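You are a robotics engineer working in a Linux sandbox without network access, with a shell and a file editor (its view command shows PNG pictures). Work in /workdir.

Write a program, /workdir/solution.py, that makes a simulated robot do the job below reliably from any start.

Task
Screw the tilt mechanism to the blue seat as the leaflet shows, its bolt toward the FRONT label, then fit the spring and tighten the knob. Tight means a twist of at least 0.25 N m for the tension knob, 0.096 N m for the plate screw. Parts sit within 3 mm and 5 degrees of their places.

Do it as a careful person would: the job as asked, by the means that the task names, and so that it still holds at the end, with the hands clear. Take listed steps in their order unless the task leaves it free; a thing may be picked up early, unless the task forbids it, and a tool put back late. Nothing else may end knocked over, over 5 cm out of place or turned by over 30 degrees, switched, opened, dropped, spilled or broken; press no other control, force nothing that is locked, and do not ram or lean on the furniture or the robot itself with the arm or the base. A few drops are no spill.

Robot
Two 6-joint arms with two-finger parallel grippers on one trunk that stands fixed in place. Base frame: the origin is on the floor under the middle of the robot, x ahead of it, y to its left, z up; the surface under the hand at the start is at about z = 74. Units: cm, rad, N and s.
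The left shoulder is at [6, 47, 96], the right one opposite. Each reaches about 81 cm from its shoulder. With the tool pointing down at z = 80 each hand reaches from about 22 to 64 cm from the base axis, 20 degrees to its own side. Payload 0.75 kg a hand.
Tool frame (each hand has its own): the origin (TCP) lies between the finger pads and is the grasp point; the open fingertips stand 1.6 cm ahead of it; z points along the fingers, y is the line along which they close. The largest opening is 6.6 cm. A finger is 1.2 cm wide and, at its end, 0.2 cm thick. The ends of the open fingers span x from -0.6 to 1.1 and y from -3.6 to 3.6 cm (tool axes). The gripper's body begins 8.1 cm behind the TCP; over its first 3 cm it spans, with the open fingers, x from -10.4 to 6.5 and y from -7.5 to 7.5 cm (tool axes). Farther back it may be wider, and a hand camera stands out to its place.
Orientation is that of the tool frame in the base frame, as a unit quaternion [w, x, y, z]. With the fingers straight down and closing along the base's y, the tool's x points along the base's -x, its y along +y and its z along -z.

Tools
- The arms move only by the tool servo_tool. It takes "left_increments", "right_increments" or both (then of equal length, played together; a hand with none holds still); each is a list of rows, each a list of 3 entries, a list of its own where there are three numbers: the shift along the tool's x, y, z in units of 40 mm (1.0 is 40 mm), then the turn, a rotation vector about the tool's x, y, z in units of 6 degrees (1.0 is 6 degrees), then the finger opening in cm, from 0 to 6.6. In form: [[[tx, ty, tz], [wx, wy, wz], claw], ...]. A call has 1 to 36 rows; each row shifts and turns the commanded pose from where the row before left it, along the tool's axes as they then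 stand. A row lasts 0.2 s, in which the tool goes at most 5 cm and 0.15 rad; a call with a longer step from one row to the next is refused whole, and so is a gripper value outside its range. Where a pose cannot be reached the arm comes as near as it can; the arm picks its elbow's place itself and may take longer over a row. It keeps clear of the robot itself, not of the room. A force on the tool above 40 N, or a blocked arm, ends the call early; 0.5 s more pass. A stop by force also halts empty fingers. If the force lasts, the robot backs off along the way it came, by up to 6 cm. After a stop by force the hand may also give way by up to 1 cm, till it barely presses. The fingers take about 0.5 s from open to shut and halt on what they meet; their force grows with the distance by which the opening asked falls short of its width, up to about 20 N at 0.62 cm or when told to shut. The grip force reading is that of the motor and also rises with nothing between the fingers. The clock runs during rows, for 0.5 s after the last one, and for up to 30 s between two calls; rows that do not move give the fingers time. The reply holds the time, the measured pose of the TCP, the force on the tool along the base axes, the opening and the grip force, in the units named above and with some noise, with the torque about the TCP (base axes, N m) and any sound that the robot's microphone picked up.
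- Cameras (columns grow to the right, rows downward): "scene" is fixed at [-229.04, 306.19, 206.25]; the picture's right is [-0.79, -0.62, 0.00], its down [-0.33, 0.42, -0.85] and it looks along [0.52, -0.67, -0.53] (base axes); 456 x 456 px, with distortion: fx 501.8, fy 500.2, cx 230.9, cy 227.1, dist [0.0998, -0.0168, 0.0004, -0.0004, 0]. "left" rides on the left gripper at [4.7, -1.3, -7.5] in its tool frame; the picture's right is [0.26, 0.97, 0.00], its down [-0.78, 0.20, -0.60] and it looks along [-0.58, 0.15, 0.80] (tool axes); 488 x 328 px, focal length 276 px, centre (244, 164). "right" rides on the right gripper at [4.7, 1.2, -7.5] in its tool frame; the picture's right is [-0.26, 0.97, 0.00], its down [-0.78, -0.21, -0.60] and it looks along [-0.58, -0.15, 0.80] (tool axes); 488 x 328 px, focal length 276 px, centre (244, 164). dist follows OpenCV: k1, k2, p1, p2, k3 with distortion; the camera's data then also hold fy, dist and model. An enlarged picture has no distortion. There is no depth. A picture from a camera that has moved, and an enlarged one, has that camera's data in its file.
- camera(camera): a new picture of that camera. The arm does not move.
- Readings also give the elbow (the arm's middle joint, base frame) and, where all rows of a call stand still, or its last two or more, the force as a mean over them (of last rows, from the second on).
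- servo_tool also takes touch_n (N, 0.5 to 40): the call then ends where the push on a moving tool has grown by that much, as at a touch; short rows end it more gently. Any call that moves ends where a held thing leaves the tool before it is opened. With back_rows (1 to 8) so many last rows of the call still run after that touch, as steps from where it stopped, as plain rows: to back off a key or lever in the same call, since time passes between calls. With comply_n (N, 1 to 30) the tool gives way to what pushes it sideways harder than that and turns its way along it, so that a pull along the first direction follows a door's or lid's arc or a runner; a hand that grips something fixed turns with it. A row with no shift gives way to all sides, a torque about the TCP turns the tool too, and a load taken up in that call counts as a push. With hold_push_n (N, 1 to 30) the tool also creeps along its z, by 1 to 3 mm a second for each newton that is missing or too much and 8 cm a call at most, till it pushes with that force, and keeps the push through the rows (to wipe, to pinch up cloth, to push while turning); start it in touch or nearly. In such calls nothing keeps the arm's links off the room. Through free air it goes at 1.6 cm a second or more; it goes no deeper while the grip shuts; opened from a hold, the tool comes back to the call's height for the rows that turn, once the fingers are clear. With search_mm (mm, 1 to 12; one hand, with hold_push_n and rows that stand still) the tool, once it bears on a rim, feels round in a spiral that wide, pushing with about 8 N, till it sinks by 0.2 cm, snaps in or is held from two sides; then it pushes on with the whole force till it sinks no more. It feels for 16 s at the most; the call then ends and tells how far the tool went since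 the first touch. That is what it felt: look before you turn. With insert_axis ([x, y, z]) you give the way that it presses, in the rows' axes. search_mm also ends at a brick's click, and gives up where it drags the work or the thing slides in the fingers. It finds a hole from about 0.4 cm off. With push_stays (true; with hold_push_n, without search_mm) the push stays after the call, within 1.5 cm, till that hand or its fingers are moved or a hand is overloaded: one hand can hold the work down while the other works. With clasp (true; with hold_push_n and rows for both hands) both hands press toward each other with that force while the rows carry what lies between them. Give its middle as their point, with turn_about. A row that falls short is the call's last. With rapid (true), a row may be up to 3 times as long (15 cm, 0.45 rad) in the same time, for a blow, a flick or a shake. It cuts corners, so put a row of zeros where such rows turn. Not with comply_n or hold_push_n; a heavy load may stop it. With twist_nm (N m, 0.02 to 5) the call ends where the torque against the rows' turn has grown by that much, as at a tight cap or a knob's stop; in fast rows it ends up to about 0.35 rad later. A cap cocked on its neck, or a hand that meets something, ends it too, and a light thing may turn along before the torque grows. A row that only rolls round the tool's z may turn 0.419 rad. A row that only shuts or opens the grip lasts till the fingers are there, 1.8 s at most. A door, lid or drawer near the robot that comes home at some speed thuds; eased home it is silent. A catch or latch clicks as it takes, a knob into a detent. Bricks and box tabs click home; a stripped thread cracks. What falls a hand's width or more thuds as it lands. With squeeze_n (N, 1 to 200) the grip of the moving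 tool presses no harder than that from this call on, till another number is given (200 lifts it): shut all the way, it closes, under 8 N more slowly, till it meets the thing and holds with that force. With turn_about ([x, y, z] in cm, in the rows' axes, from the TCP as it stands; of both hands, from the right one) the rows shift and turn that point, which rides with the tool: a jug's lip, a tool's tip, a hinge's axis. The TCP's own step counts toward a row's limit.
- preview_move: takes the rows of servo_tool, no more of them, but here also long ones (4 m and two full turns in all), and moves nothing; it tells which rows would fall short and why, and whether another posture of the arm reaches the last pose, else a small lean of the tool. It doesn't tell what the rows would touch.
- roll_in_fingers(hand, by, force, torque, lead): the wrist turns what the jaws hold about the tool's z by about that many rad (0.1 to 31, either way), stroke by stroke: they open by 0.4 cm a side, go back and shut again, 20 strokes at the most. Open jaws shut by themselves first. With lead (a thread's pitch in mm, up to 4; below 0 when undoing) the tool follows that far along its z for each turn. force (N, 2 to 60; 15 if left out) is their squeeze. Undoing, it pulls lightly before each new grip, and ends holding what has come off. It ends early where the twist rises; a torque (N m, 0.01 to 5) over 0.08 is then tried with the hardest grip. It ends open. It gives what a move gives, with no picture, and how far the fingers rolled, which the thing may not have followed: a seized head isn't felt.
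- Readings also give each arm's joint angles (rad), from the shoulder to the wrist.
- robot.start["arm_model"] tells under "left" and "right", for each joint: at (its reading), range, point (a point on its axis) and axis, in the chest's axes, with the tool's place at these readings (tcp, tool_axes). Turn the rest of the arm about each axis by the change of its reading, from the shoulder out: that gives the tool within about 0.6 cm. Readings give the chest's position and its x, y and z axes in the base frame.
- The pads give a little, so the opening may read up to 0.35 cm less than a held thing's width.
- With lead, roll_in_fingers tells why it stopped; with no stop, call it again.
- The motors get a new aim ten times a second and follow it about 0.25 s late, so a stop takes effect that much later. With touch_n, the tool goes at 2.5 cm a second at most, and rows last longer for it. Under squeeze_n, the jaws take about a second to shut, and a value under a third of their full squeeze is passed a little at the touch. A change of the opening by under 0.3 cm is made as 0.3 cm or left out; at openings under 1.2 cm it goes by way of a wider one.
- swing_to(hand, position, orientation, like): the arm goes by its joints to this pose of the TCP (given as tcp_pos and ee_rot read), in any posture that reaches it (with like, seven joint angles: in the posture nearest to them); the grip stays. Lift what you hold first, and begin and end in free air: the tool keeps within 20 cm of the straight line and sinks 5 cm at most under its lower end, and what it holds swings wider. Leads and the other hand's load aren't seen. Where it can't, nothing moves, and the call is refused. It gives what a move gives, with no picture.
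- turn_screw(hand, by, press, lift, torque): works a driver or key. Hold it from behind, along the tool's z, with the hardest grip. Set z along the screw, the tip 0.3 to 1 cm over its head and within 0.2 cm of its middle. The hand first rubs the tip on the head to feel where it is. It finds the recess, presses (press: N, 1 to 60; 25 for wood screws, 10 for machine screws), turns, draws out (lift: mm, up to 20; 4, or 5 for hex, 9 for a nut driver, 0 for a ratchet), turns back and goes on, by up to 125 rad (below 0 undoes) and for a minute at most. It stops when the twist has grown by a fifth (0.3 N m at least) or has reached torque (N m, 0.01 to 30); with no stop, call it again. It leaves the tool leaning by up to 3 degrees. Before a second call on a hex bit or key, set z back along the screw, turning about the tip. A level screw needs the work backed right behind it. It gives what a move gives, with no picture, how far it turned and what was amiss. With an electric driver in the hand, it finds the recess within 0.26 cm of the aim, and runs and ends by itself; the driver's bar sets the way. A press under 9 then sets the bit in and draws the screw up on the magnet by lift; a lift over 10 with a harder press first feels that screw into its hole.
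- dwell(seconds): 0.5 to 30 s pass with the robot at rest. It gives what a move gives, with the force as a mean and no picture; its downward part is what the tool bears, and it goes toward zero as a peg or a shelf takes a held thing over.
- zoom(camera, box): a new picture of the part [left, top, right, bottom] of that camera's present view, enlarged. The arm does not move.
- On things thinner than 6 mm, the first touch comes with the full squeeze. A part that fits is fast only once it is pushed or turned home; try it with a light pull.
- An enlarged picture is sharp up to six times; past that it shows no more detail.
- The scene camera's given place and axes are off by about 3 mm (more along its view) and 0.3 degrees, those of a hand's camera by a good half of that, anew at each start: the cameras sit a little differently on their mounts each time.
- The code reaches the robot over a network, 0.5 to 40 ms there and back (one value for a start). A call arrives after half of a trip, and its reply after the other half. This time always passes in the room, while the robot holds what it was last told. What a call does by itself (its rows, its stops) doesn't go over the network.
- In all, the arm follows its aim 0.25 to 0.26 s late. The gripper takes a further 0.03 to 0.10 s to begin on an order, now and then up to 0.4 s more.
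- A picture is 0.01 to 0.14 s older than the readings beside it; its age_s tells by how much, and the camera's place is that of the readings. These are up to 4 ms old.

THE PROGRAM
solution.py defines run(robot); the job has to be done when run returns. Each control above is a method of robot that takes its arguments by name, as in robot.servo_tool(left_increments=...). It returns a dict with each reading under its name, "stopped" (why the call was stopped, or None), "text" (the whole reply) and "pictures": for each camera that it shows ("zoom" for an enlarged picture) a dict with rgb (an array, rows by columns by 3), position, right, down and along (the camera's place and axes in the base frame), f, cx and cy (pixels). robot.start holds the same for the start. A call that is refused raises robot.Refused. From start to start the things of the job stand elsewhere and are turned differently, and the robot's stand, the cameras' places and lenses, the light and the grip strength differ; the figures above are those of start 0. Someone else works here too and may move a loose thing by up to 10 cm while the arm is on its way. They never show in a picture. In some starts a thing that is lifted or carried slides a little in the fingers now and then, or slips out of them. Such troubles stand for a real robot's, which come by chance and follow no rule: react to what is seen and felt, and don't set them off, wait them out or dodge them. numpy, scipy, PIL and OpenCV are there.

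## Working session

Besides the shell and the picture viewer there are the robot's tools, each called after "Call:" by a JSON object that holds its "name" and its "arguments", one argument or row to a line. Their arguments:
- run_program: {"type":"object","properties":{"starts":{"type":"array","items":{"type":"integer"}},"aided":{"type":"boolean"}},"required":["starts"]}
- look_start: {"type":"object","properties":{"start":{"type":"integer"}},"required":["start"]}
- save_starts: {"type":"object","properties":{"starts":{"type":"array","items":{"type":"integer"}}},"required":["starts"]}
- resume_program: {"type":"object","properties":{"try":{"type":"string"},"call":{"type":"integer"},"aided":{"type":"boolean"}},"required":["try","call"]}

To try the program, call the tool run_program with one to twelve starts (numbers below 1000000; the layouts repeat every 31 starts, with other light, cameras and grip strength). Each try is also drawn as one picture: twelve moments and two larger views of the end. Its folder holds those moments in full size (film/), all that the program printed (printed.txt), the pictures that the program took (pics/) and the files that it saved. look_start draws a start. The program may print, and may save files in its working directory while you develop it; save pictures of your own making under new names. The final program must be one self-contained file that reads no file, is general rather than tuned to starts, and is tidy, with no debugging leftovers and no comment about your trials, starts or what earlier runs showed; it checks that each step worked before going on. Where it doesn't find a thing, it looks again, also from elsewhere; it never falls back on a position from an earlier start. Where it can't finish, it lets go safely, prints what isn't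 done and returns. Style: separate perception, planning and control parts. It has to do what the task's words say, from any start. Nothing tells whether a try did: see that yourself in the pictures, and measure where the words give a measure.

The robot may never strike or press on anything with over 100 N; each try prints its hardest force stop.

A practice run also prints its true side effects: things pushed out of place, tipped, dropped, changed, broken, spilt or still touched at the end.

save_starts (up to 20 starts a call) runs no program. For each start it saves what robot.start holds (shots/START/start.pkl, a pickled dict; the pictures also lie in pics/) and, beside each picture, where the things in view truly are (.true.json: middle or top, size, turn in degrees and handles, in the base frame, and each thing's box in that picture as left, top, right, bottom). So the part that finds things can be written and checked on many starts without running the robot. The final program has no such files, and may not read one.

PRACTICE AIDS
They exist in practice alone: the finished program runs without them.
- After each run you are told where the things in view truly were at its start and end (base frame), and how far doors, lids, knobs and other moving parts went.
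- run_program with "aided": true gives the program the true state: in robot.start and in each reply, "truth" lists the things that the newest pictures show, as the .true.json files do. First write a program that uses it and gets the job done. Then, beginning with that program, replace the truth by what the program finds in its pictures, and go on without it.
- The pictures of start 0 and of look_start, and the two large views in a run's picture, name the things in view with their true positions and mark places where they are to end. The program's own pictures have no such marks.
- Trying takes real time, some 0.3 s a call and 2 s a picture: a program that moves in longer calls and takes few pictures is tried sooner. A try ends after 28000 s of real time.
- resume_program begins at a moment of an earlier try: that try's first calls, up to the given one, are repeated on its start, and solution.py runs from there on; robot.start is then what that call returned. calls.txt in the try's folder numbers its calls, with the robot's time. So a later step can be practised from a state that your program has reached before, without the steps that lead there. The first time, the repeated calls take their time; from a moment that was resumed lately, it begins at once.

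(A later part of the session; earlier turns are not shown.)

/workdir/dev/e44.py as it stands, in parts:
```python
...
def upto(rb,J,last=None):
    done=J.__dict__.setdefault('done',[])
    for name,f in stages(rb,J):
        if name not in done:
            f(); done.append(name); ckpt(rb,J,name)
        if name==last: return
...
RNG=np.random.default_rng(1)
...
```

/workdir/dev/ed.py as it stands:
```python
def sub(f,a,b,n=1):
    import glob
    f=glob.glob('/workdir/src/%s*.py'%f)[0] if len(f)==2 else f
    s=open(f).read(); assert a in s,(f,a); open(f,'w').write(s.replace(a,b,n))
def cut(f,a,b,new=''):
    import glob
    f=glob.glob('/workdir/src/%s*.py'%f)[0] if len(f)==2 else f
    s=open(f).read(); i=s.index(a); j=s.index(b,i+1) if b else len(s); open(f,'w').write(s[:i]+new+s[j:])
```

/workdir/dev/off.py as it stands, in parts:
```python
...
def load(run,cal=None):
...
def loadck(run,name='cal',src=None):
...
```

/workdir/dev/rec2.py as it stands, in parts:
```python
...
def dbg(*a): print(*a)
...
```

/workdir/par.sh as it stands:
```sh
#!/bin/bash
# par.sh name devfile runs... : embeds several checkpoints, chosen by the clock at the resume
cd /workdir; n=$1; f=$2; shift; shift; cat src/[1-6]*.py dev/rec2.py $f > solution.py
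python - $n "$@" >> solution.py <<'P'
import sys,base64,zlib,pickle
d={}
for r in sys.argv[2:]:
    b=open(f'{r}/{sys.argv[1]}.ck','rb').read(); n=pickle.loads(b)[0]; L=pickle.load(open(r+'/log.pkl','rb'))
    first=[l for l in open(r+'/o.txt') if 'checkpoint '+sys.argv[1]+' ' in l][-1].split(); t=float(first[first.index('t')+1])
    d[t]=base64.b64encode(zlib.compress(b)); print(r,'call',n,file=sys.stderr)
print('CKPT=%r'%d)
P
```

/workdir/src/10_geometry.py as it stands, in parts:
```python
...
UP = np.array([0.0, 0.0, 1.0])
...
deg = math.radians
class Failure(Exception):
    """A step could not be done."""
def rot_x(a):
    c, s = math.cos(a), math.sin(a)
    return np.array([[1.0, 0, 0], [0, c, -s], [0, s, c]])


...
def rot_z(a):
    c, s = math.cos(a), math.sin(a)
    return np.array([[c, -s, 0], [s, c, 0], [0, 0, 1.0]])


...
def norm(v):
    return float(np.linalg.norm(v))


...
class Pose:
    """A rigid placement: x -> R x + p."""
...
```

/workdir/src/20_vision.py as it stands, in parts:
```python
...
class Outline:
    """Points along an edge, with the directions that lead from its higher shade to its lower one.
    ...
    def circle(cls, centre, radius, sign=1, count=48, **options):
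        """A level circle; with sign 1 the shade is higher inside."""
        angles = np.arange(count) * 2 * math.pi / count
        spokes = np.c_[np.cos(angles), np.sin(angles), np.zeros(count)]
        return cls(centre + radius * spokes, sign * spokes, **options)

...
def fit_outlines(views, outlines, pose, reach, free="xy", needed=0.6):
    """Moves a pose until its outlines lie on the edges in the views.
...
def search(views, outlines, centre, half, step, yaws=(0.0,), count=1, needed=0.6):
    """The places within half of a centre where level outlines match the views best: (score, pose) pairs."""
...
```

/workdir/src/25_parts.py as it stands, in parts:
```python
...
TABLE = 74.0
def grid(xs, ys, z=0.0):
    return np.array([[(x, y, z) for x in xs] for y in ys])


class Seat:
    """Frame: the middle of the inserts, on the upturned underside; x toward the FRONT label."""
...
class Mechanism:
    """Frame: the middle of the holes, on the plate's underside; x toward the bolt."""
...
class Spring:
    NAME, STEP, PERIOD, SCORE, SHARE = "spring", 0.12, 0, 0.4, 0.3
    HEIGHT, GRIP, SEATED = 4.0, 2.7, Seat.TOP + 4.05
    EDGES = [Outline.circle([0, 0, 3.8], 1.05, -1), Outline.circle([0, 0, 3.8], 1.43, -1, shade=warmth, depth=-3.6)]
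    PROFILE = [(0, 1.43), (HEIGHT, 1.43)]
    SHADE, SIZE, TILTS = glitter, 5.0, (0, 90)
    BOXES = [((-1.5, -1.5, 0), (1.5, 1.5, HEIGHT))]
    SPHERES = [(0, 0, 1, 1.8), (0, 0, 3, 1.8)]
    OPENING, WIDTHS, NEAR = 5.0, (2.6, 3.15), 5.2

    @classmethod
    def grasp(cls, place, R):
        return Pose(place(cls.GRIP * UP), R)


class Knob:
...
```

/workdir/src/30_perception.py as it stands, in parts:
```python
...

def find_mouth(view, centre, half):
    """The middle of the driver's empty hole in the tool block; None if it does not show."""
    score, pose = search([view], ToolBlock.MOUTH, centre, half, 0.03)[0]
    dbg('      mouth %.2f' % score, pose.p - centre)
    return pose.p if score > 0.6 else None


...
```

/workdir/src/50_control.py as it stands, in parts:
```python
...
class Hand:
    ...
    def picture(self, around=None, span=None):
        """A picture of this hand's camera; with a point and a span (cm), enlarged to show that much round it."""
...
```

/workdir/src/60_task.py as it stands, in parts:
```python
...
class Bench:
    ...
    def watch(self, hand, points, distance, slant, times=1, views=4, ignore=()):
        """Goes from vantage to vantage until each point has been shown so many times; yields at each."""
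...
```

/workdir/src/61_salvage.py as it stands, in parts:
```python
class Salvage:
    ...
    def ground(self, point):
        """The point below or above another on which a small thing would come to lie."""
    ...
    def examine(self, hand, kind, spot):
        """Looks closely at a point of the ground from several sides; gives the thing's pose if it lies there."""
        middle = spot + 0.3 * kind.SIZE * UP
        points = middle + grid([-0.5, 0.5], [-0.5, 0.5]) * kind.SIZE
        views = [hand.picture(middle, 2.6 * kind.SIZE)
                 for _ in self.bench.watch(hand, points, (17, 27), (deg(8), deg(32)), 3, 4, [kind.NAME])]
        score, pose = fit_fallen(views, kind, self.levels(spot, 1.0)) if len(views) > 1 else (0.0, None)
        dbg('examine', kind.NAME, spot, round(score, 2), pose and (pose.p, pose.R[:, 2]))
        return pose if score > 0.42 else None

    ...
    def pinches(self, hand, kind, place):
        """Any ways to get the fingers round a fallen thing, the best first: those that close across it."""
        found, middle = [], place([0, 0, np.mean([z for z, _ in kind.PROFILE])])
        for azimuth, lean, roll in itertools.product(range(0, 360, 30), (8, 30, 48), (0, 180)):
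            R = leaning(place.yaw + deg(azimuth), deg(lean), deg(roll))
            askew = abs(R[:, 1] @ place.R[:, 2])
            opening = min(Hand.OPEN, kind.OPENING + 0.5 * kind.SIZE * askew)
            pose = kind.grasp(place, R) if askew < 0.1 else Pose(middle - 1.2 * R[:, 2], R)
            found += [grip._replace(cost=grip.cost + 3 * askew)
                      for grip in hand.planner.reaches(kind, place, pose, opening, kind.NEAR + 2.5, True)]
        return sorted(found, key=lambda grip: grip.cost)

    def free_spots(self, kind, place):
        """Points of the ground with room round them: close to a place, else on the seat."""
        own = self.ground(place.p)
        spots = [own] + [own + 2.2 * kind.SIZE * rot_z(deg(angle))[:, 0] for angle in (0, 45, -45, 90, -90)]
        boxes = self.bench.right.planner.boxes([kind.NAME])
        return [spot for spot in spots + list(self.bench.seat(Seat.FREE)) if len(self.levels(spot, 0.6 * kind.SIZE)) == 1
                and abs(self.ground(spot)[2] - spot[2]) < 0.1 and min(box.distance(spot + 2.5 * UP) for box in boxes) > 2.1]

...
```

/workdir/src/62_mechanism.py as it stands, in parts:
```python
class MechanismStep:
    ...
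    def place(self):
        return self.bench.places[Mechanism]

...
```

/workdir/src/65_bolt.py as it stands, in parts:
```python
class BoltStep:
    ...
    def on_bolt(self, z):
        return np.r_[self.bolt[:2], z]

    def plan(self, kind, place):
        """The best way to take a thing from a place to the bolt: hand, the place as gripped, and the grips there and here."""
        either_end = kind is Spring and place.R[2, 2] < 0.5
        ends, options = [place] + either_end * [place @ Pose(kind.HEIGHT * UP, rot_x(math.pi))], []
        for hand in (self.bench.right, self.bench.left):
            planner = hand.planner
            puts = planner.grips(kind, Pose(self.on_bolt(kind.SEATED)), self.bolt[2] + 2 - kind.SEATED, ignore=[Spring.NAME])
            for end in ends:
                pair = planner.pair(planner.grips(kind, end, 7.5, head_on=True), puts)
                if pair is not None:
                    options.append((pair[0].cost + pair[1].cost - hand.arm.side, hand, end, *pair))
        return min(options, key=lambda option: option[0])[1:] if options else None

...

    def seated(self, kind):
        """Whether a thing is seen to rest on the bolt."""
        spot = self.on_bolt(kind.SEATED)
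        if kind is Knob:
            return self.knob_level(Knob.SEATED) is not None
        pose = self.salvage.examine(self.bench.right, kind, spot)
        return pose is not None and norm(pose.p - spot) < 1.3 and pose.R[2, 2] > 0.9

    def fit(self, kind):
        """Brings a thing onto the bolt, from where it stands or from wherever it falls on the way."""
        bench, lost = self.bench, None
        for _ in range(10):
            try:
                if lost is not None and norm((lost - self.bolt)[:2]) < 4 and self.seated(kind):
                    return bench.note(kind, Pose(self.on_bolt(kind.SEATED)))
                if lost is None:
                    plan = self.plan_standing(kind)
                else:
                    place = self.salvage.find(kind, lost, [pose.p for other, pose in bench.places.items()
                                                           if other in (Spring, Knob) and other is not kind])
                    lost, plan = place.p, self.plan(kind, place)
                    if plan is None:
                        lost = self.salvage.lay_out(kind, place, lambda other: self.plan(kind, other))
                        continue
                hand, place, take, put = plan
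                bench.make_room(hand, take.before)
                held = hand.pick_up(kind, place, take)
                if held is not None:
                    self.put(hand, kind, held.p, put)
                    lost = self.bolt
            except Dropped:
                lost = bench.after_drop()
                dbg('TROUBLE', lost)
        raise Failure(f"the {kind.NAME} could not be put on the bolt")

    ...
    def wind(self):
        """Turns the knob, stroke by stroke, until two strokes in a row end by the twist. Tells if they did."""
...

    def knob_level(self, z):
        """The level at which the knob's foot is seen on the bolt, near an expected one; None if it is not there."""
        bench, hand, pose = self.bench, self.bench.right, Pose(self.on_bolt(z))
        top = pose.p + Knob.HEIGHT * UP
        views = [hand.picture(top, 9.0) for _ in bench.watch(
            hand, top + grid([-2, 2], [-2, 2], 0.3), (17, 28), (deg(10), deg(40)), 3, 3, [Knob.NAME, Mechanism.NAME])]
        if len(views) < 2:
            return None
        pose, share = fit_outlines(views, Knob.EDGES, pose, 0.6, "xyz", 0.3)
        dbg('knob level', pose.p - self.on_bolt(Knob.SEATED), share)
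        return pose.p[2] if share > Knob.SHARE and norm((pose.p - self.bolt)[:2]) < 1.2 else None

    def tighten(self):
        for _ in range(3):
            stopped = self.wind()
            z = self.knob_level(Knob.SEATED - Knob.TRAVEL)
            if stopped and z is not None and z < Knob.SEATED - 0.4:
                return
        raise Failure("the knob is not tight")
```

```bash
cd /workdir && cat dev/e45.py dev/rec2.py dev/ed.py; ls runs | tail -20; ls *.py | tr '\n' ' '
```

```text
def stages(rb,J): return (('cal',lambda:print(J.calibrate().round(2),J.seat.p)),('mech',lambda:MechanismStep(J).run()),('right',J.survey_tools),('screws',lambda:ScrewStep(J).run()),('driver',lambda:DriverStep(J).run()),('spring',lambda:(J.__dict__.setdefault('B',BoltStep(J)).find_bolt(),J.B.fit(Spring))),('knob',lambda:J.B.fit(Knob)),('tight',lambda:J.B.tighten()))
def upto(rb,J,last=None):
    done=J.__dict__.setdefault('done',[])
    for name,f in stages(rb,J):
        if name not in done:
            f(); done.append(name); ckpt(rb,J,name)
        if name==last: return
def body(rb,J):
    upto(rb,J); J.park(J.left); J.park(J.right)
def run(robot): guarded(robot,body)
# emulated slips: SLIP(hand) tells whether this carry is to be dropped
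SLIP=lambda hand: False
RNG=np.random.default_rng(1)
_travel,_play=Hand.travel,Hand.play
def travel(s,goal,ignore=()):
    s.slip_at=None
    if len(s.body.load) and SLIP(s): s.slip_at=RNG.uniform(0.05,0.95)*norm(s.arm.tool(goal).p-s.pose.p); s.slip_from=s.pose.p
    _travel(s,goal,ignore)
    if s.slip_at is not None: s.slip_at=0; s.play([[[0,0,0],[0,0,0],0.0]])
def play(s,rows,**o):
    if getattr(s,'slip_at',None) is None: return _play(s,rows,**o)
    P=s.pose
    for n,r in enumerate(rows):
        P=P@Pose(np.array(r[0])*4,exp_rot(np.array(r[1])*deg(6)))
        if norm(P.p-s.slip_from)>=s.slip_at:
            s.slip_at=None; g=max(s.gap+0.35,1.25); z=[[0,0,0],[0,0,0],g]
            _play(s,rows[:n]+[[r[0],r[1],g] for r in (rows[n:]+[z]*3)[:3]]+[z]*2); s.command=s.q; s.grip(0.0); s.rest(1.0)
            print('SLIPPED at',s.pose.p.round(1),s.gap,[(t['name'][:12],t['centre'],t.get('tilt')) for t in truth(s.link.reading,'') if norm((t['centre']-s.pose.p)[:2])<12 and 'seat' not in t['name'] and 'mech' not in t['name']])
            raise Dropped('emulated')
    return _play(s,rows,**o)
Hand.travel,Hand.play=travel,play
_fetch=ScrewStep.fetch; ARM=[False]
def fetch(s,k): ARM[0]=True; _fetch(s,k)
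ScrewStep.fetch=fetch
def SLIP(h):
    a,ARM[0]=ARM[0],False; return a
def body(rb,J):
    global RNG; RNG=np.random.default_rng(int(rb.start['t']*10))
    upto(rb,J,'screws')
import pickle,time
np.set_printoptions(precision=3, suppress=True, linewidth=170)
class Rec:
    def __init__(s, robot):
        s.base = 0; s._r = robot; s.start = robot.start; s.Refused = robot.Refused; s.log = [('start', {}, robot.start)]; s.t0=time.time()
    def __getattr__(s, name):
        def f(**kw):
            try: o = getattr(s._r, name)(**kw)
            except s.Refused as e:
                print('REFUSED',name,str(e)[:150]); raise
            s.log.append((name, kw, o)); return o
        return f
    def save(s): pickle.dump(s.log, open('log.pkl', 'wb')); print('real %.0f s, %d calls'%(time.time()-s.t0,len(s.log)))
CAL={4:{'left': [0.01401, -0.00215, -0.00964, -0.04375, -0.00688, -0.02042, -0.00768, -0.11561, -0.05139, 0.00386, 0.00635, 0.0669, 0.04458, 0.06517, -0.00172, 0.00097, 1e-05], 'right': [0.00781, 0.00171, -0.00201, -0.02454, -0.01719, -0.00305, -0.00291, 0.1145, -0.04471, -0.00158, -0.00147, 0.16434, 0.15966, 0.01816, -0.00291, -0.00055, -0.00013]},
8:{'left': [-0.00342, 0.00643, 0.00664, -0.00038, -0.01755, 0.06659, -0.00189, 0.03259, 0.06862, -0.0007, -0.0085, -0.04134, -0.15075, 0.11043, -0.00192, 0.0006, -7e-05], 'right': [-0.00108, 0.00014, 0.00035, 0.01371, -0.02479, 0.0022, -0.00523, -0.03483, -0.03796, 0.00101, -0.00035, 0.22588, 0.05596, -0.46636, 0.00058, 0.00087, 1e-05]}}
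def truth(o,name): return [t for t in o.get('truth',[]) if name in t['name']]
def notes(o): return [l[:150] for l in o['text'].split('\n') if not any(l.startswith(k) for k in ('t:','left_','right_','chest','head pan','left joints','right joints','stops so far','stopped in'))]
def tr(o,*names):
    for t in o.get('truth',[]):
        if any(n in t['name'] for n in names): print('     ',t['name'][:22],t['centre'],'yaw',t.get('yaw'),'tilt',t.get('tilt'),t.get('now',''))
def sayt(rb,H,tip=(0,0,0),tag=''):
    o=H.link.reading; P=H.pose
    print('#%d'%(len(rb.log)-1),'t%.1f'%o['t'],tag,H.name[0],P(tip).round(2),'F',o.get(H.name+'_mean force',o[H.name+'_force']),'T',o[H.name+'_torque'],'gap',H.gap,o['stopped'] or '',notes(o) or '')
import io,base64,zlib
def ckpt(rb,J,name):
    J.link.call('dwell',seconds=0.5)
    class P(pickle.Pickler):
        def persistent_id(s,o):
            if o is rb: return 'robot'
            if o is J.link.reading: return 'reading'
            if isinstance(o,type) and globals().get(o.__name__) is o and o.__module__==Pose.__module__: return o.__name__
            if isinstance(o,View): return 'None'
    for h in (J.left,J.right): h._joints=None,None
    b=io.BytesIO(); P(b).dump(J); n=len(rb.log)-1+rb.base
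    pickle.dump((n,b.getvalue()),open(name+'.ck','wb')); print('checkpoint',name,'call',n,'t',J.link.reading['t'],'cpu %.0f'%time.process_time())
def restore(rb,blob=None):
    n,b=pickle.loads(blob or zlib.decompress(base64.b64decode(CKPT if not isinstance(CKPT,dict) else CKPT[min(CKPT,key=lambda t:abs(t-rb.start["t"]))])))
    class U(pickle.Unpickler):
        def persistent_load(s,k): return rb if k=='robot' else rb.start if k=='reading' else None if k=='None' else globals()[k]
    rb.base=n; J=U(io.BytesIO(b)).load()
    for h in (J.left,J.right): h.body.__dict__.setdefault('weight',0.0)
    J.set_seat(J.seat); J.__dict__.setdefault('heads',[None]*4)
    return J
import traceback
def guarded(robot,body):
    rb=Rec(robot); import builtins; f=open('o.txt','w')
    globals()['print']=lambda *a: builtins.print('#%d'%(len(rb.log)-1+rb.base),*a,file=f,flush=True)
    try: body(rb,restore(rb) if 'CKPT' in globals() else Bench(rb))
    except Exception as e:
        print(traceback.format_exc()); builtins.print(repr(e)[:300])
    finally: rb.save(); f.close()
_restore=restore
def restore(rb,blob=None):
    J=_restore(rb,blob); J.obstacles['wall']=[Box([-50,-300,0],[300,-61,300])]
    for h in (J.left,J.right): h.__dict__.setdefault('lag',np.zeros(6)); h.__dict__.setdefault('origin',h.command); h.__dict__.setdefault('pivot',None); J.link.__dict__.setdefault('clicks',0)
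    return J
def dbg(*a): print(*a)
Box.corner=0.0
def sub(f,a,b,n=1):
    import glob
    f=glob.glob('/workdir/src/%s*.py'%f)[0] if len(f)==2 else f
    s=open(f).read(); assert a in s,(f,a); open(f,'w').write(s.replace(a,b,n))
def cut(f,a,b,new=''):
    import glob
    f=glob.glob('/workdir/src/%s*.py'%f)[0] if len(f)==2 else f
    s=open(f).read(); i=s.index(a); j=s.index(b,i+1) if b else len(s); open(f,'w').write(s[:i]+new+s[j:])
073_start0
074_start0
075_start0
076_start0
077_start1
077_start11
077_start2
077_start20
077_start22
077_start3
078_start2
079_start19
079_start32
079_start34
079_start42
079_start51
079_start53
080_start53
081_start53
082_start53
lg.py mm.py mont.py solution.py t1.py t10.py t11.py t12.py t13.py t14.py t15.py t16.py t17.py t18.py t19.py t2.py t20.py t21.py t22.py t23.py t24.py t25.py t26.py t27.py t28.py t29.py t3.py t30.py t31.py t32.py t33.py t34.py t35.py t36.py t4.py t40.py t41.py t42.py t43.py t44.py t45.py t46.py t47.py t48.py t49.py t5.py t50.py t51.py t52.py t53.py t54.py t55.py t56.py t57.py t58.py t6.py t60.py t61.py t62.py t63.py t64.py t65.py t66.py t67.py t7.py t8.py t9.py tab.py tab2.py 
```

```bash
cd /workdir && cat t67.py; cat sh.sh; cat dev/off.py; cat t64.py
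```

```text
exec(open('dev/off.py').read())
J,V,L=loadck('runs/082_start53','right','runs/079_start53'); S=Salvage(J)
ids=sorted(V)
def last(i,n=3): return [V[j] for j in ids if j<=i][-n:]
for i,spot in ((225,[33.9,-21.2,74]),(302,[38.16,-12.85,79.8]),(328,[42.5,-13.1,79.8]),(373,[31.76,-25.7,74]),(403,[39.8,-2,79.8]),(506,[34.09,-18.7,74])):
    t=time.time(); s,p=fit_fallen(last(i),Screw,S.levels(np.array(spot),1.0)); print(i,round(s,2),p.p,p.R[:,2],'%.1fs'%(time.time()-t))
for i in [j for j in ids if 283<j<296 or 340<j<352]:
    v=V[i]; c=v.on_level(SIZE/2,77); c=S.ground(v.on_level(SIZE/2,S.ground(c)[2])); t=time.time()
    print(i,c.round(1),[(round(s,2),p.round(1).tolist()) for s,p in sorted(S.likely(v,Screw,c,6.6),key=lambda f:-f[0])[:4]],'%.1fs'%(time.time()-t))
place=p; T=ScrewStep(J); t=time.time(); print(T.plan(place,(J.left,J.right),[1,2,3]),time.time()-t)
print([(round(g.cost,1),g.pose.R[:,2].round(1).tolist()) for g in S.pinches(J.right,Screw,place)][:8],time.time()-t); print(S.free_spots(Screw,place))
J,V,L=loadck('runs/081_start53','right','runs/079_start53')
for ids,c in (((330,334),(29.5,-24.9,74)),((341,344),(34.8,-0.9,79.8)),((347,352),(30.7,-7.5,79.8))):
    s,p=fit_fallen([V[i] for i in ids],Screw,[np.array(c)]); print(round(s,2),p.p,p.R[:,2])
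#!/bin/bash
# sh.sh N [pattern to drop] : shows the log of a run
for d in runs/$1*; do echo "== $d"; grep -v '^    \|^  File\|^$' $d/o.txt | grep -v "${2:-@@@}" | sed 's/  */ /g' | cut -c1-${W:-150} | tail -${N:-70}; done
import glob,sys
for f_ in sorted(glob.glob('/workdir/src/[1-6]*.py')): exec(compile(open(f_).read(),f_,'exec'))
exec(open('/workdir/dev/rec2.py').read())
def load(run,cal=None):
    L=pickle.load(open(run+'/log.pkl','rb')); st=L[0][2]
    A={h:Arm(h,st) for h in ('left','right')}
    if cal:
        for h in A: A[h].calibrate(cal[h])
    last=st; out={}; prev=st
    for i,(n,kw,o) in enumerate(L):
        if 'left_tcp_pos' in o and n not in ('camera','zoom'): prev=last; last=o
        if n in('camera','zoom') and kw['camera']!='scene':
            h=kw['camera']; pic=list(o['pictures'].values())[0]
            v=View(A[h],A[h].joints_of(last),last[h+'_finger_gap'],pic); v.reply=o; v.last=last; v.prev=prev; v.i=i; v.pic=pic; out[i]=v
    return out,L,A
def tri(obs):
    A=np.zeros((3,3)); b=np.zeros(3)
    for v,uv in obs:
        d=unit(v.rays(uv)); M=np.eye(3)-np.outer(d,d); A+=M; b+=M@v.pose.p
    P=np.linalg.solve(A,b); return P,[round(norm(v.project(P)-uv),1) for v,uv in obs]
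def ortho(v,F,z,xr,yr,s=30):
    xs=np.arange(xr[0],xr[1],1/s); ys=np.arange(yr[1],yr[0],-1/s); X,Y=np.meshgrid(xs,ys)
    return v.sample(F(np.dstack([X,Y,np.full_like(X,z)])))[...,::-1].clip(0,255).astype('u1')
def tile(ims,cols,out='m1.png'):
    h=max(i.shape[0] for i in ims); w=max(i.shape[1] for i in ims)
    ims=[np.pad(i if i.ndim==3 else np.dstack([i]*3),((0,h-i.shape[0]+2),(0,w-i.shape[1]+2),(0,0))).clip(0,255).astype('u1') for i in ims]
    while len(ims)%cols: ims.append(np.zeros_like(ims[0]))
    cv2.imwrite(out,np.vstack([np.hstack(ims[i:i+cols]) for i in range(0,len(ims),cols)]))
def bgr(v): return np.ascontiguousarray(v.rgb[...,::-1]).astype('u1')
def gam(im,g=0.6): return (255*(np.clip(im,0,255)/255.)**g).astype('u1')
def loadcal(run):
    c=pickle.load(open(run+'/cal.pkl','rb')); V,L,A=load(run,c); return V,L,A,Pose(*c['seat']),c['n']

class _RB:
    def __init__(s,st): s.start=st; s.base=0; s.Refused=Exception
def loadck(run,name='cal',src=None):
    L=pickle.load(open(run+'/log.pkl','rb')); J=restore(_RB(L[-1][2] if 'left_tcp_pos' in L[-1][2] else L[0][2]),open((src or run)+'/'+name+'.ck','rb').read())
    A={'left':J.left.arm,'right':J.right.arm}; last=L[0][2]; V={}
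    base=0 if 'arm_model' in L[0][2] and L[0][2]['t']==0 else pickle.load(open((src or run)+'/'+name+'.ck','rb'))[0]
    for i,(n,kw,o) in enumerate(L):
        if 'left_tcp_pos' in o and n not in ('camera','zoom'): last=o
        if n in('camera','zoom') and kw['camera']!='scene':
            h=kw['camera']; oh='left' if h=='right' else 'right'; pic=list(o['pictures'].values())[0]
            b=Body(A[oh]); b.opening=last[oh+'_finger_gap']; c,r=b.spheres(A[oh].joints_of(last))
            v=View(A[h],A[h].joints_of(last),last[h+'_finger_gap'],pic,(c[0],r)); v.reply=o; v.last=last; v.i=i+base; V[i+base]=v
    return J,V,{i+base:l for i,l in enumerate(L)}
def draw(v,outlines,pose,s=2):
    im=cv2.resize(gam(bgr(v),0.7),None,fx=s,fy=s,interpolation=cv2.INTER_CUBIC)
    for o in outlines:
        p=o.at(pose,v.pose.p); sh=v.shows(p.points,3,0.25)
        for uv,k in zip(v.project(p.points),sh):
            if abs(uv).max()<2000: cv2.circle(im,tuple((uv*s).astype(int).tolist()),1,(0,255,0) if k else (0,0,255),-1)
    return im
exec(open('dev/off.py').read())
run,ck,src=sys.argv[1:4]; ids=[int(a) for a in sys.argv[4:]]
J,V,L=loadck('runs/'+run,ck,'runs/'+src)
ids=[max(j for j in V if j<=i) for i in ids]; print(ids,[V[i].pose.p.round(1) for i in ids])
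tile([gam(bgr(V[i]),0.7) for i in ids],3 if len(ids)!=4 else 2)
```

```bash
cd /workdir && cat > /tmp/p.py <<'E'
exec(open('dev/ed.py').read())
sub('61','return pose if score > 0.42 else None','return pose if score > 0.47 else None')
sub('61','''        own = self.ground(place.p)
        spots = [own] + [own + 2.2 * kind.SIZE * rot_z(deg(angle))[:, 0] for angle in (0, 45, -45, 90, -90)]
''','''        own = np.r_[place.p[:2], min(self.ground(place.p)[2], TABLE if place.p[2] < Seat.TOP else math.inf)]
        spots = [own] + [own + 2.2 * kind.SIZE * rot_z(deg(angle))[:, 0] for angle in (0, 45, -45, 90, -90, 135, -135)]
''')
sub('61','itertools.product(range(0, 360, 30), (8, 30, 48), (0, 180))','itertools.product(range(0, 360, 30), (8, 30, 45, 57), (0, 180))')
E
python /tmp/p.py; ./par.sh driver dev/e44.py runs/079_start42 runs/079_start53 runs/079_start19
```

```text
runs/079_start42 call 650
runs/079_start53 call 537
runs/079_start19 call 1082
```

Call:
{"name": "resume_program", "arguments": {
  "try": "079_start42",
  "call": 650,
  "aided": true
}}

```text
start 42: the program ran to its end; ended at 702 s after 11 calls; force stops 0; side effects: none; picture: runs/083_start42/film.png
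truly, at the start (base frame, cm): blue typist seat middle [42.5, 0.9, 76.9], turned -89.0 degrees; tilt mechanism middle [42.6, 37.6, 78.9], turned -80.0 degrees; tension spring middle [42.8, -20.6, 76.0], turned -96.0 degrees; tension knob middle [37.2, -38.1, 76.4], turned -93.0 degrees; electric cross screwdriver middle [57.9, -33.7, 89.9], turned -93.0 degrees; screw block middle [28.0, -33.2, 75.0], turned -94.0 degrees; way bar (green end pushed in: it drives in; red: o middle [57.4, -33.7, 84.8], slid to 0.5 (shut -0.5, open 0.5); cross screwdriver middle [58.5, -25.4, 84.1], turned -93.0 degrees; tool block middle [58.2, -29.5, 77.5], turned -93.0 degrees
truly, at the end (base frame, cm): blue typist seat middle [42.5, 0.9, 76.9], turned -89.0 degrees; tilt mechanism middle [47.8, 0.9, 84.7], turned -89.0 degrees; tension spring middle [42.8, -20.6, 76.0], turned -96.0 degrees; tension knob middle [37.2, -38.1, 76.4], turned -93.0 degrees; cross screwdriver middle [58.4, -25.4, 84.1], turned -94.0 degrees; tool block middle [58.1, -29.5, 77.5], turned -94.0 degrees; electric cross screwdriver middle [57.6, -34.0, 89.9], turned -101.0 degrees; screw block middle [27.7, -33.5, 75.0], turned -94.0 degrees; leaflet middle [74.9, -12.3, 87.3], turned -92.0 degrees
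truly, parts that move: way bar (green end pushed in: it drives in; red: o slides from -5 (shut) to 5 (open) mm: 5 at the start, 5 to 5 on the way, 5 at the end
TypeError("can't multiply sequence by non-int of type 'numpy.bool'")
```

```bash
cd /workdir && cat > /tmp/p.py <<'E'
exec(open('dev/ed.py').read())
sub('65','''        either_end = kind is Spring and place.R[2, 2] < 0.5
        ends, options = [place] + either_end * [place @ Pose(kind.HEIGHT * UP, rot_x(math.pi))], []
''','''        ends, options = [place], []
        if kind is Spring and place.R[2, 2] < 0.5:
            ends.append(place @ Pose(kind.HEIGHT * UP, rot_x(math.pi)))
''')
E
python /tmp/p.py; ./par.sh driver dev/e44.py runs/079_start42 runs/079_start53 runs/079_start19
```

```text
runs/079_start42 call 650
runs/079_start53 call 537
runs/079_start19 call 1082
```

Call:
{"name": "resume_program", "arguments": {
  "try": "079_start42",
  "call": 650,
  "aided": true
}}

```text
start 42: the program ran to its end; ended at 1180 s after 213 calls; force stops 0; side effects: none; picture: runs/084_start42/film.png
truly, at the start (base frame, cm): blue typist seat middle [42.5, 0.9, 76.9], turned -89.0 degrees; tilt mechanism middle [42.6, 37.6, 78.9], turned -80.0 degrees; tension spring middle [42.8, -20.6, 76.0], turned -96.0 degrees; tension knob middle [37.2, -38.1, 76.4], turned -93.0 degrees; electric cross screwdriver middle [57.9, -33.7, 89.9], turned -93.0 degrees; screw block middle [28.0, -33.2, 75.0], turned -94.0 degrees; way bar (green end pushed in: it drives in; red: o middle [57.4, -33.7, 84.8], slid to 0.5 (shut -0.5, open 0.5); cross screwdriver middle [58.5, -25.4, 84.1], turned -93.0 degrees; tool block middle [58.2, -29.5, 77.5], turned -93.0 degrees
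truly, at the end (base frame, cm): blue typist seat middle [42.4, 0.9, 76.9], turned -90.0 degrees; tilt mechanism middle [47.7, 0.9, 84.7], turned -90.0 degrees; tension knob middle [42.4, -4.7, 87.7], turned -83.0 degrees; plate screw middle [49.8, 11.4, 79.5], turned -167.0 degrees; electric cross screwdriver middle [57.6, -34.0, 89.9], turned -101.0 degrees; cross screwdriver middle [58.4, -25.4, 84.1], turned -94.0 degrees
truly, parts that move: way bar (green end pushed in: it drives in; red: o slides from -5 (shut) to 5 (open) mm: 5 at the start, 5 to 5 on the way, 5 at the end; electric cross screwdriver shaft turns from 0 (shut) to 360 (open) degrees: -9199.1 at the start, -9199.1 to -9199.1 on the way, -9199.1 at the end
```

```bash
cd /workdir && N=60 ./sh.sh 084
```

```text
== runs/084_start42
#654 bolt 0.84 [ 0. -0.14 0. ]
#667 stands 0.70
#673 gap 2.88 [-0.091 0.007 -0.139] (0, 0) [ 0. -0. -1.]
#677 travel True [array([ 42., -21., 80.]), array([ 44., -22., 81.]), array([ 42., -18., 98.]), array([42., -5., 94.])]
#696 lowered [-0.008 0.173 0.056]
#711 fallen ['0/83.8:0.47', '90/83.8:0.44']
#711 examine spring [42.382 -5.124 83.85 ] 0.49 (array([42.168, -4.767, 83.8 ]), array([0., 0., 1.]))
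#712 checkpoint spring call 712 t 759.4 cpu 5
#722 stands 0.96
#728 gap 5.21 [ 0.062 -0.028 -0.075] (0, 0) [-0. 0. -1.]
#732 travel True [array([ 36., -38., 81.]), array([ 46., -19., 95.]), array([42., -5., 95.])]
#749 lowered [-0.052 0.108 0.086]
#761 knob level [-0.052 0.069 0.004] 0.7417714170411058
#762 checkpoint knob call 762 t 814.9 cpu 8
#762 stroke right 61 [ 0.887 0.806 0.883 -0.054 1.412 -2.586] [ 0.887 0.806 0.883 -0.054 1.412 2.65 ] [-0. -0. -1.]
#780 turned 300 0 [0.15, -0.33, 0.06] [-2.1, -2.2, -7.8] 5.15
#789 turned 600 0 [-0.03, 0.01, 0.07] [-2.1, -5.3, -0.2] 5.18
#798 turned 900 0 [-0.27, 0.18, 0.05] [1.5, 1.6, -0.4] 5.18
#807 turned 1200 0 [0.04, -0.14, 0.07] [-2.6, -3.7, -0.3] 5.18
#816 turned 1500 0 [-0.04, -0.02, 0.06] [-0.7, 0.3, 0.7] 5.18
#825 turned 1800 0 [-0.23, -0.03, 0.05] [2.6, 3.2, -0.3] 5.18
#834 turned 2100 0 [-0.27, 0.02, 0.05] [1.9, 2.4, 0.1] 5.18
#841 turned 2190 1 [-0.27, 0.76, -0.12] [3.3, 4.4, 3.0] 5.18
#846 turned 2205 2 [-0.08, 0.18, -0.05] [2.1, 2.6, 4.3] 5.18
#859 knob level [-0.11 0.074 -0.774] 0.5114090898751802
#860 checkpoint tight call 860 t 1176.5 cpu 11
#863 real 558 s, 214 calls
```

```bash
cd /workdir && python t64.py 084_start42 driver 079_start42 703 707 711 853 856 859
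```

```text
[703, 707, 711, 852, 855, 859] [array([ 40.6, -14.5, 103.7]), array([ 53.6,  -8.6, 104.3]), array([ 41.1,  -0.7, 106.6]), array([ 46. ,  -6.5, 107.8]), array([ 33.6,  -5.3, 106.1]), array([ 37.6, -19.2, 111.7])]
```

View /workdir/m1.png

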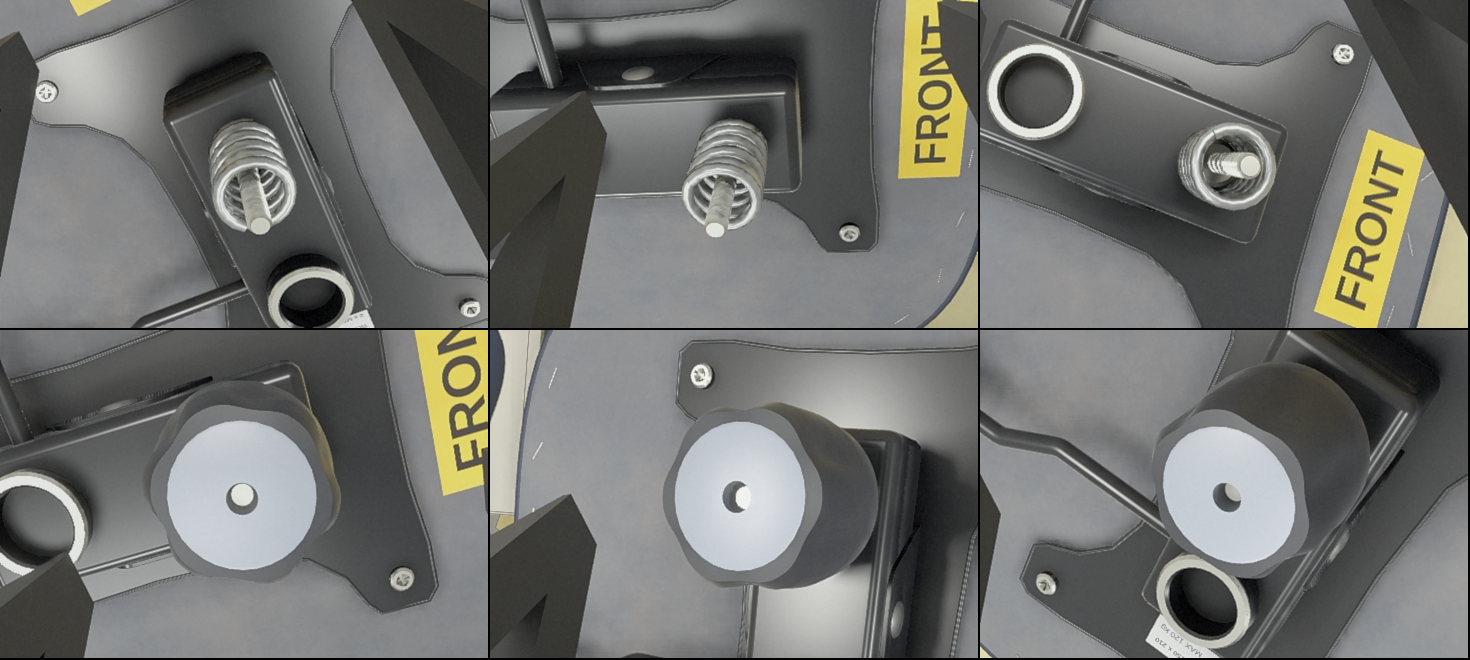

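```bash
cd /workdir && cat > t68.py <<'E'
exec(open('dev/off.py').read())
J,V,L=loadck('runs/084_start42','driver','runs/079_start42')
b=np.array([42.382,-5.124,83.85])
E=[Outline.circle([0,0,3.8],1.05,-1),Outline.circle([0,0,3.8],1.43)]
for ids in ([703],[707],[711],[703,707,711],[654],[852],[852,855,859]):
    vs=[V[i] for i in ids if i in V]
    s,p=search(vs,E,b,0.9,0.06)[0]; print(ids,round(s,2),p.p-b)
k=b+[0,0,2.2]
for ids,z in (([852,855,859],-0.75),([852,855,859],0),([703,707,711],0)):
    vs=[V[i] for i in ids]
    p,s=fit_outlines(vs,Knob.EDGES,Pose(k+z*UP),0.6,'xyz',0.3); print(ids,p.p-k,s,search(vs,Knob.EDGES,p.p,0.3,0.05)[0][0])
print(sorted(V))
E
python t68.py
```

```text
[703] 0.86 [-0.12  0.18  0.  ]
[707] 0.83 [-0.12  0.24  0.  ]
[711] 0.96 [-0.06  0.12  0.  ]
[703, 707, 711] 0.84 [-0.12  0.18  0.  ]
[654] 0.33 [-0.78 -0.54  0.  ]
[852] 0.14 [0.06 0.36 0.  ]
[852, 855, 859] 0.09 [0.  0.9 0. ]
[852, 855, 859] [-0.11   0.073 -0.774] 0.511163605336511 0.8542584776878357
[852, 855, 859] [-0.111  0.073 -0.774] 0.5112247522423566 0.8542712330818176
[703, 707, 711] [-0.135  0.203 -0.569] 0.07762627636657608 0.04209591820836067
[654, 657, 661, 667, 703, 707, 711, 715, 718, 722, 755, 758, 761, 852, 855, 859]
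```

```bash
cd /workdir && cat > /tmp/p.py <<'E'
exec(open('dev/ed.py').read())
sub('25','''    PROFILE = [(0, 1.43), (HEIGHT, 1.43)]
''','''    RING = [Outline.circle([0, 0, 3.8], 1.05, -1), Outline.circle([0, 0, 3.8], 1.43)]
    PROFILE = [(0, 1.43), (HEIGHT, 1.43)]
''')
cut('65','    def seated(self, kind):','    def fit(self, kind)','''    def pictures(self, kind, z):
        """Pictures from several sides of the top of a thing whose foot is at a level on the bolt."""
        hand, top = self.bench.right, self.on_bolt(z + kind.HEIGHT)
        return [hand.picture(top, 9.0) for _ in self.bench.watch(
            hand, top + grid([-2, 2], [-2, 2], 0.3), (17, 28), (deg(10), deg(40)), 3, 3, [kind.NAME, Mechanism.NAME])]

    def seated(self, kind):
        """Whether a thing is seen to rest on the bolt."""
        views, spot = self.pictures(kind, kind.SEATED), self.on_bolt(kind.SEATED)
        return (find_spring_on_bolt if kind is Spring else find_knob_on_bolt)(views, spot) is not None

''')
cut('65','    def knob_level(self, z):',None,'''    def tighten(self):
        for _ in range(3):
            stopped, z = self.wind(), Knob.SEATED - Knob.TRAVEL
            foot = find_knob_on_bolt(self.pictures(Knob, z), self.on_bolt(z))
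            if stopped and foot is not None and foot[2] < Knob.SEATED - 0.4:
                return
        raise Failure("the knob is not tight")
''')
sub('30','''def find_mouth(''','''def find_spring_on_bolt(views, spot):
    """The foot of the spring if it stands round the bolt at a spot, else None."""
    score, pose = search(views, Spring.RING, spot, 0.9, 0.06)[0] if views else (0.0, None)
    dbg('      ring %.2f' % score)
    return pose.p if score > 0.55 else None


def find_knob_on_bolt(views, spot):
    """The foot of the knob if it sits on the bolt near a spot, else None."""
    pose, share = fit_outlines(views, Knob.EDGES, Pose(spot), 0.6, "xyz", 0.3) if len(views) > 1 else (None, 0.0)
    dbg('      knob %.2f' % share, pose and pose.p - spot)
    return pose.p if share > 0.25 and norm((pose.p - spot)[:2]) < 1.2 else None


def find_mouth(''')
E
python /tmp/p.py; python - <<'E'
import json
for t in json.load(open([f for f in __import__('glob').glob('/workdir/shots/0/pics/*scene.true.json')][0])):
    print(t if isinstance(t,str) else {k:v for k,v in t.items() if k not in('box',)})
E
cat dev/e44.py - > dev/e46.py <<'E'
DROPS=[]
def SLIP(h): return bool(DROPS and DROPS.pop())
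def body(rb,J):
    global RNG; RNG=np.random.default_rng(int(rb.start['t']*10)+SEED)
    DROPS[:]=[1]; upto(rb,J,'spring')
    DROPS[:]=[1]; upto(rb,J,'knob')
SEED=0
E
./par.sh driver dev/e46.py runs/079_start42 runs/079_start53 runs/079_start19
```

```text
time_s
thingsruns/079_start42 call 650
runs/079_start53 call 537
runs/079_start19 call 1082
```

Call:
{"name": "resume_program", "arguments": {
  "try": "079_start42",
  "call": 650,
  "aided": true
}}

```text
start 42: the program ran to its end; ended at 1073 s after 343 calls; force stops 0; side effects: none; picture: runs/085_start42/film.png
truly, at the start (base frame, cm): blue typist seat middle [42.5, 0.9, 76.9], turned -89.0 degrees; tilt mechanism middle [42.6, 37.6, 78.9], turned -80.0 degrees; tension spring middle [42.8, -20.6, 76.0], turned -96.0 degrees; tension knob middle [37.2, -38.1, 76.4], turned -93.0 degrees; electric cross screwdriver middle [57.9, -33.7, 89.9], turned -93.0 degrees; screw block middle [28.0, -33.2, 75.0], turned -94.0 degrees; way bar (green end pushed in: it drives in; red: o middle [57.4, -33.7, 84.8], slid to 0.5 (shut -0.5, open 0.5); cross screwdriver middle [58.5, -25.4, 84.1], turned -93.0 degrees; tool block middle [58.2, -29.5, 77.5], turned -93.0 degrees
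truly, at the end (base frame, cm): blue typist seat middle [42.5, 0.9, 76.9], turned -89.0 degrees; tilt mechanism middle [47.8, 0.9, 84.7], turned -89.0 degrees; screw block middle [27.7, -33.5, 75.0], turned -94.0 degrees; electric cross screwdriver middle [57.6, -34.0, 89.9], turned -101.0 degrees; tool block middle [58.1, -29.5, 77.5], turned -94.0 degrees; cross screwdriver middle [58.4, -25.4, 84.1], turned -94.0 degrees
truly, parts that move: way bar (green end pushed in: it drives in; red: o slides from -5 (shut) to 5 (open) mm: 5 at the start, 5 to 5 on the way, 5 at the end; electric cross screwdriver shaft turns from 0 (shut) to 360 (open) degrees: -9199.1 at the start, -9199.1 to -9199.1 on the way, -9199.1 at the end
Failure('the tension knob that fell was not found')
```

```bash
cd /workdir && N=60 W=220 ./sh.sh 085
```

```text
== runs/085_start42
#686 TROUBLE [ 43.686 -17.494 92.926]
#691 likely 0.67 [ 44.086 -21.294 74. ]
#702 fallen ['0/74.0:0.48', '90/74.0:0.72']
#702 examine spring [ 44.086 -21.294 74. ] 0.71 (array([ 44.295, -23.211, 75.43 ]), array([-0.105, 0.995, 0. ]))
#712 gap 2.83 [ 0.092 -0.009 -0.106] (48, 0) [-0.07 0.665 -0.743]
#716 travel True [array([ 45., -24., 78.]), array([ 42., -19., 93.]), array([42., -5., 94.])]
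#734 lowered [0.068 0.181 0.016]
#747 ring 0.75
#748 checkpoint spring call 748 t 804.0 cpu 9
#760 stands 0.96
#766 gap 5.24 [ 0.057 0.064 -0.011] (0, 0) [ 0. -0. -1.]
#770 travel True [array([ 36., -38., 81.]), array([ 45., -18., 96.]), array([42., -5., 95.])]
#773 SLIPPED at [ 45.7 -21. 92.7] 0.0 [('tension knob', [38.5, -22.6, 76.7], 90)]
#776 TROUBLE [ 45.656 -20.988 92.668]
#790 likely 0.38 [ 44.216 -13.308 79.8 ]
#803 fallen ['0/79.8:0.27', '90/79.8:0.29', '180/79.8:0.27']
#803 examine tension knob [ 44.216 -13.308 79.8 ] 0.28 (array([ 38.993, -13.997, 82.3 ]), array([ 0.998, -0.07 , 0. ]))
#803 likely 0.33 [ 47.576 -16.428 79.8 ]
#813 fallen ['0/79.8:0.30', '90/79.8:0.30', '180/79.8:0.30']
#813 examine tension knob [ 47.576 -16.428 79.8 ] 0.3 (array([ 44.233, -15.228, 79.8 ]), array([0., 0., 1.]))
#813 likely 0.3 [ 59.096 -13.068 79.8 ]
#822 fallen ['0/74.0:0.11', '0/79.8:0.16', '90/74.0:0.15', '90/79.8:0.19', '180/74.0:0.11', '180/79.8:0.16']
#822 examine tension knob [ 59.096 -13.068 79.8 ] 0.19 (array([ 59.426, -11.501, 82.3 ]), array([0.469, 0.883, 0. ]))
#822 likely 0.24 [ 55.736 -34.428 81. ]
#841 fallen ['0/81.0:0.12', '90/81.0:0.12', '180/81.0:0.12']
#841 examine tension knob [ 55.736 -34.428 81. ] 0.12 (array([ 56.059, -34.615, 83.5 ]), array([-0.956, 0.292, 0. ]))
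#861 likely 0.49 [ 41.576 -16.668 79.8 ]
#872 fallen ['0/74.0:0.22', '0/79.8:0.31', '90/74.0:0.28', '90/79.8:0.32', '180/74.0:0.22', '180/79.8:0.31']
#872 examine tension knob [ 41.576 -16.668 79.8 ] 0.32 (array([ 42.519, -17.439, 82.3 ]), array([0., 1., 0.]))
#872 likely 0.3 [ 37.976 -22.908 74. ]
#884 fallen ['0/74.0:0.10', '90/74.0:0.10', '180/74.0:0.10']
#884 examine tension knob [ 37.976 -22.908 74. ] 0.1 (array([ 35.576, -25.308, 76.5 ]), array([0., 1., 0.]))
#884 likely 0.25 [ 64.376 -10.188 74. ]
#889 examine tension knob [ 64.376 -10.188 74. ] 0.0 None
#889 likely 0.24 [60.056 -9.228 79.8 ]
#898 fallen ['0/74.0:0.18', '0/79.8:0.15', '90/74.0:0.19', '90/79.8:0.18', '180/74.0:0.18', '180/79.8:0.15']
#898 examine tension knob [60.056 -9.228 79.8 ] 0.21 (array([ 66.753, -10.459, 76.5 ]), array([-0.755, 0.656, 0. ]))
#925 likely 0.25 [ 29.176 -26.588 74. ]
#934 fallen ['0/74.0:0.11', '0/76.0:0.09', '90/74.0:0.15', '90/76.0:0.10', '180/74.0:0.11', '180/76.0:0.09']
#934 examine tension knob [ 29.176 -26.588 74. ] 0.15 (array([ 25.153, -27.449, 76.5 ]), array([ 0.998, -0.07 , 0. ]))
#934 likely 0.25 [42.456 4.612 79.8 ]
#949 fallen ['0/80.1:0.25', '0/83.8:0.24', '90/80.1:0.33', '90/83.8:0.24', '180/80.1:0.25', '180/83.8:0.24']
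#949 examine tension knob [42.456 4.612 79.8 ] 0.34 (array([39.884, 3.412, 82.58 ]), array([1., 0., 0.]))
#949 likely 0.25 [ 65.976 -36.988 74. ]
#949 examine tension knob [ 65.976 -36.988 74. ] 0.0 None
#949 likely 0.24 [ 69.576 -21.628 74. ]
#949 examine tension knob [ 69.576 -21.628 74. ] 0.0 None
#974 likely 0.32 [62.936 -4.721 74. ]
#974 examine tension knob [62.936 -4.721 74. ] 0.0 None
#974 likely 0.24 [ 18.589 -22.188 74. ]
#984 fallen ['0/74.0:0.25', '90/74.0:0.23', '180/74.0:0.25']
#984 examine tension knob [ 18.589 -22.188 74. ] 0.25 (array([ 18.675, -19.788, 74. ]), array([0., 0., 1.]))
#984 likely 0.24 [ 18.349 -30.108 74. ]
#993 fallen ['0/74.0:0.27', '90/74.0:0.29', '180/74.0:0.27']
#993 examine tension knob [ 18.349 -30.108 74. ] 0.3 (array([ 17.32 , -30.729, 76.5 ]), array([0.5 , 0.866, 0. ]))
#993 likely 0.23 [ 61.176 -30.988 74. ]
#993 examine tension knob [ 61.176 -30.988 74. ] 0.0 None
#993 Traceback (most recent call last):
<run_path>.Failure: the tension knob that fell was not found
#993 real 365 s, 344 calls
```

```bash
cd /workdir && python t64.py 085_start42 driver 079_start42 878 881 884 757 783 790; python - <<'E'
import json,glob
d=json.load(open(glob.glob('/workdir/shots/0/pics/*scene.true.json')[0]))
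for t in d['things']:
    if 'knob' in t['name'] or 'spring' in t['name'] or 'electric' in t['name']: print({k:v for k,v in t.items() if k not in('box',)})
E
```

```text
[875, 879, 884, 756, 781, 790] [array([ 31.8, -31.7,  97. ]), array([ 34.3, -15.2,  97.3]), array([ 46.4, -29.1,  98.6]), array([ 38.1, -40.7,  96.7]), array([ 38.7, -25.6, 104.2]), array([ 46.3, -40.9,  95.8])]
{'name': 'tension knob', 'centre': [41.6, -31.6, 76.4], 'size': [5.4, 5.4, 4.8], 'yaw': -64.0, 'tilt': 0, 'foot_top_z': [74.0, 78.8]}
{'name': 'electric cross screwdriver', 'centre': [53.2, -35.9, 89.9], 'size': [4.2, 4.2, 13.4], 'yaw': -114.0, 'tilt': 0, 'foot_top_z': [83.2, 96.6]}
```

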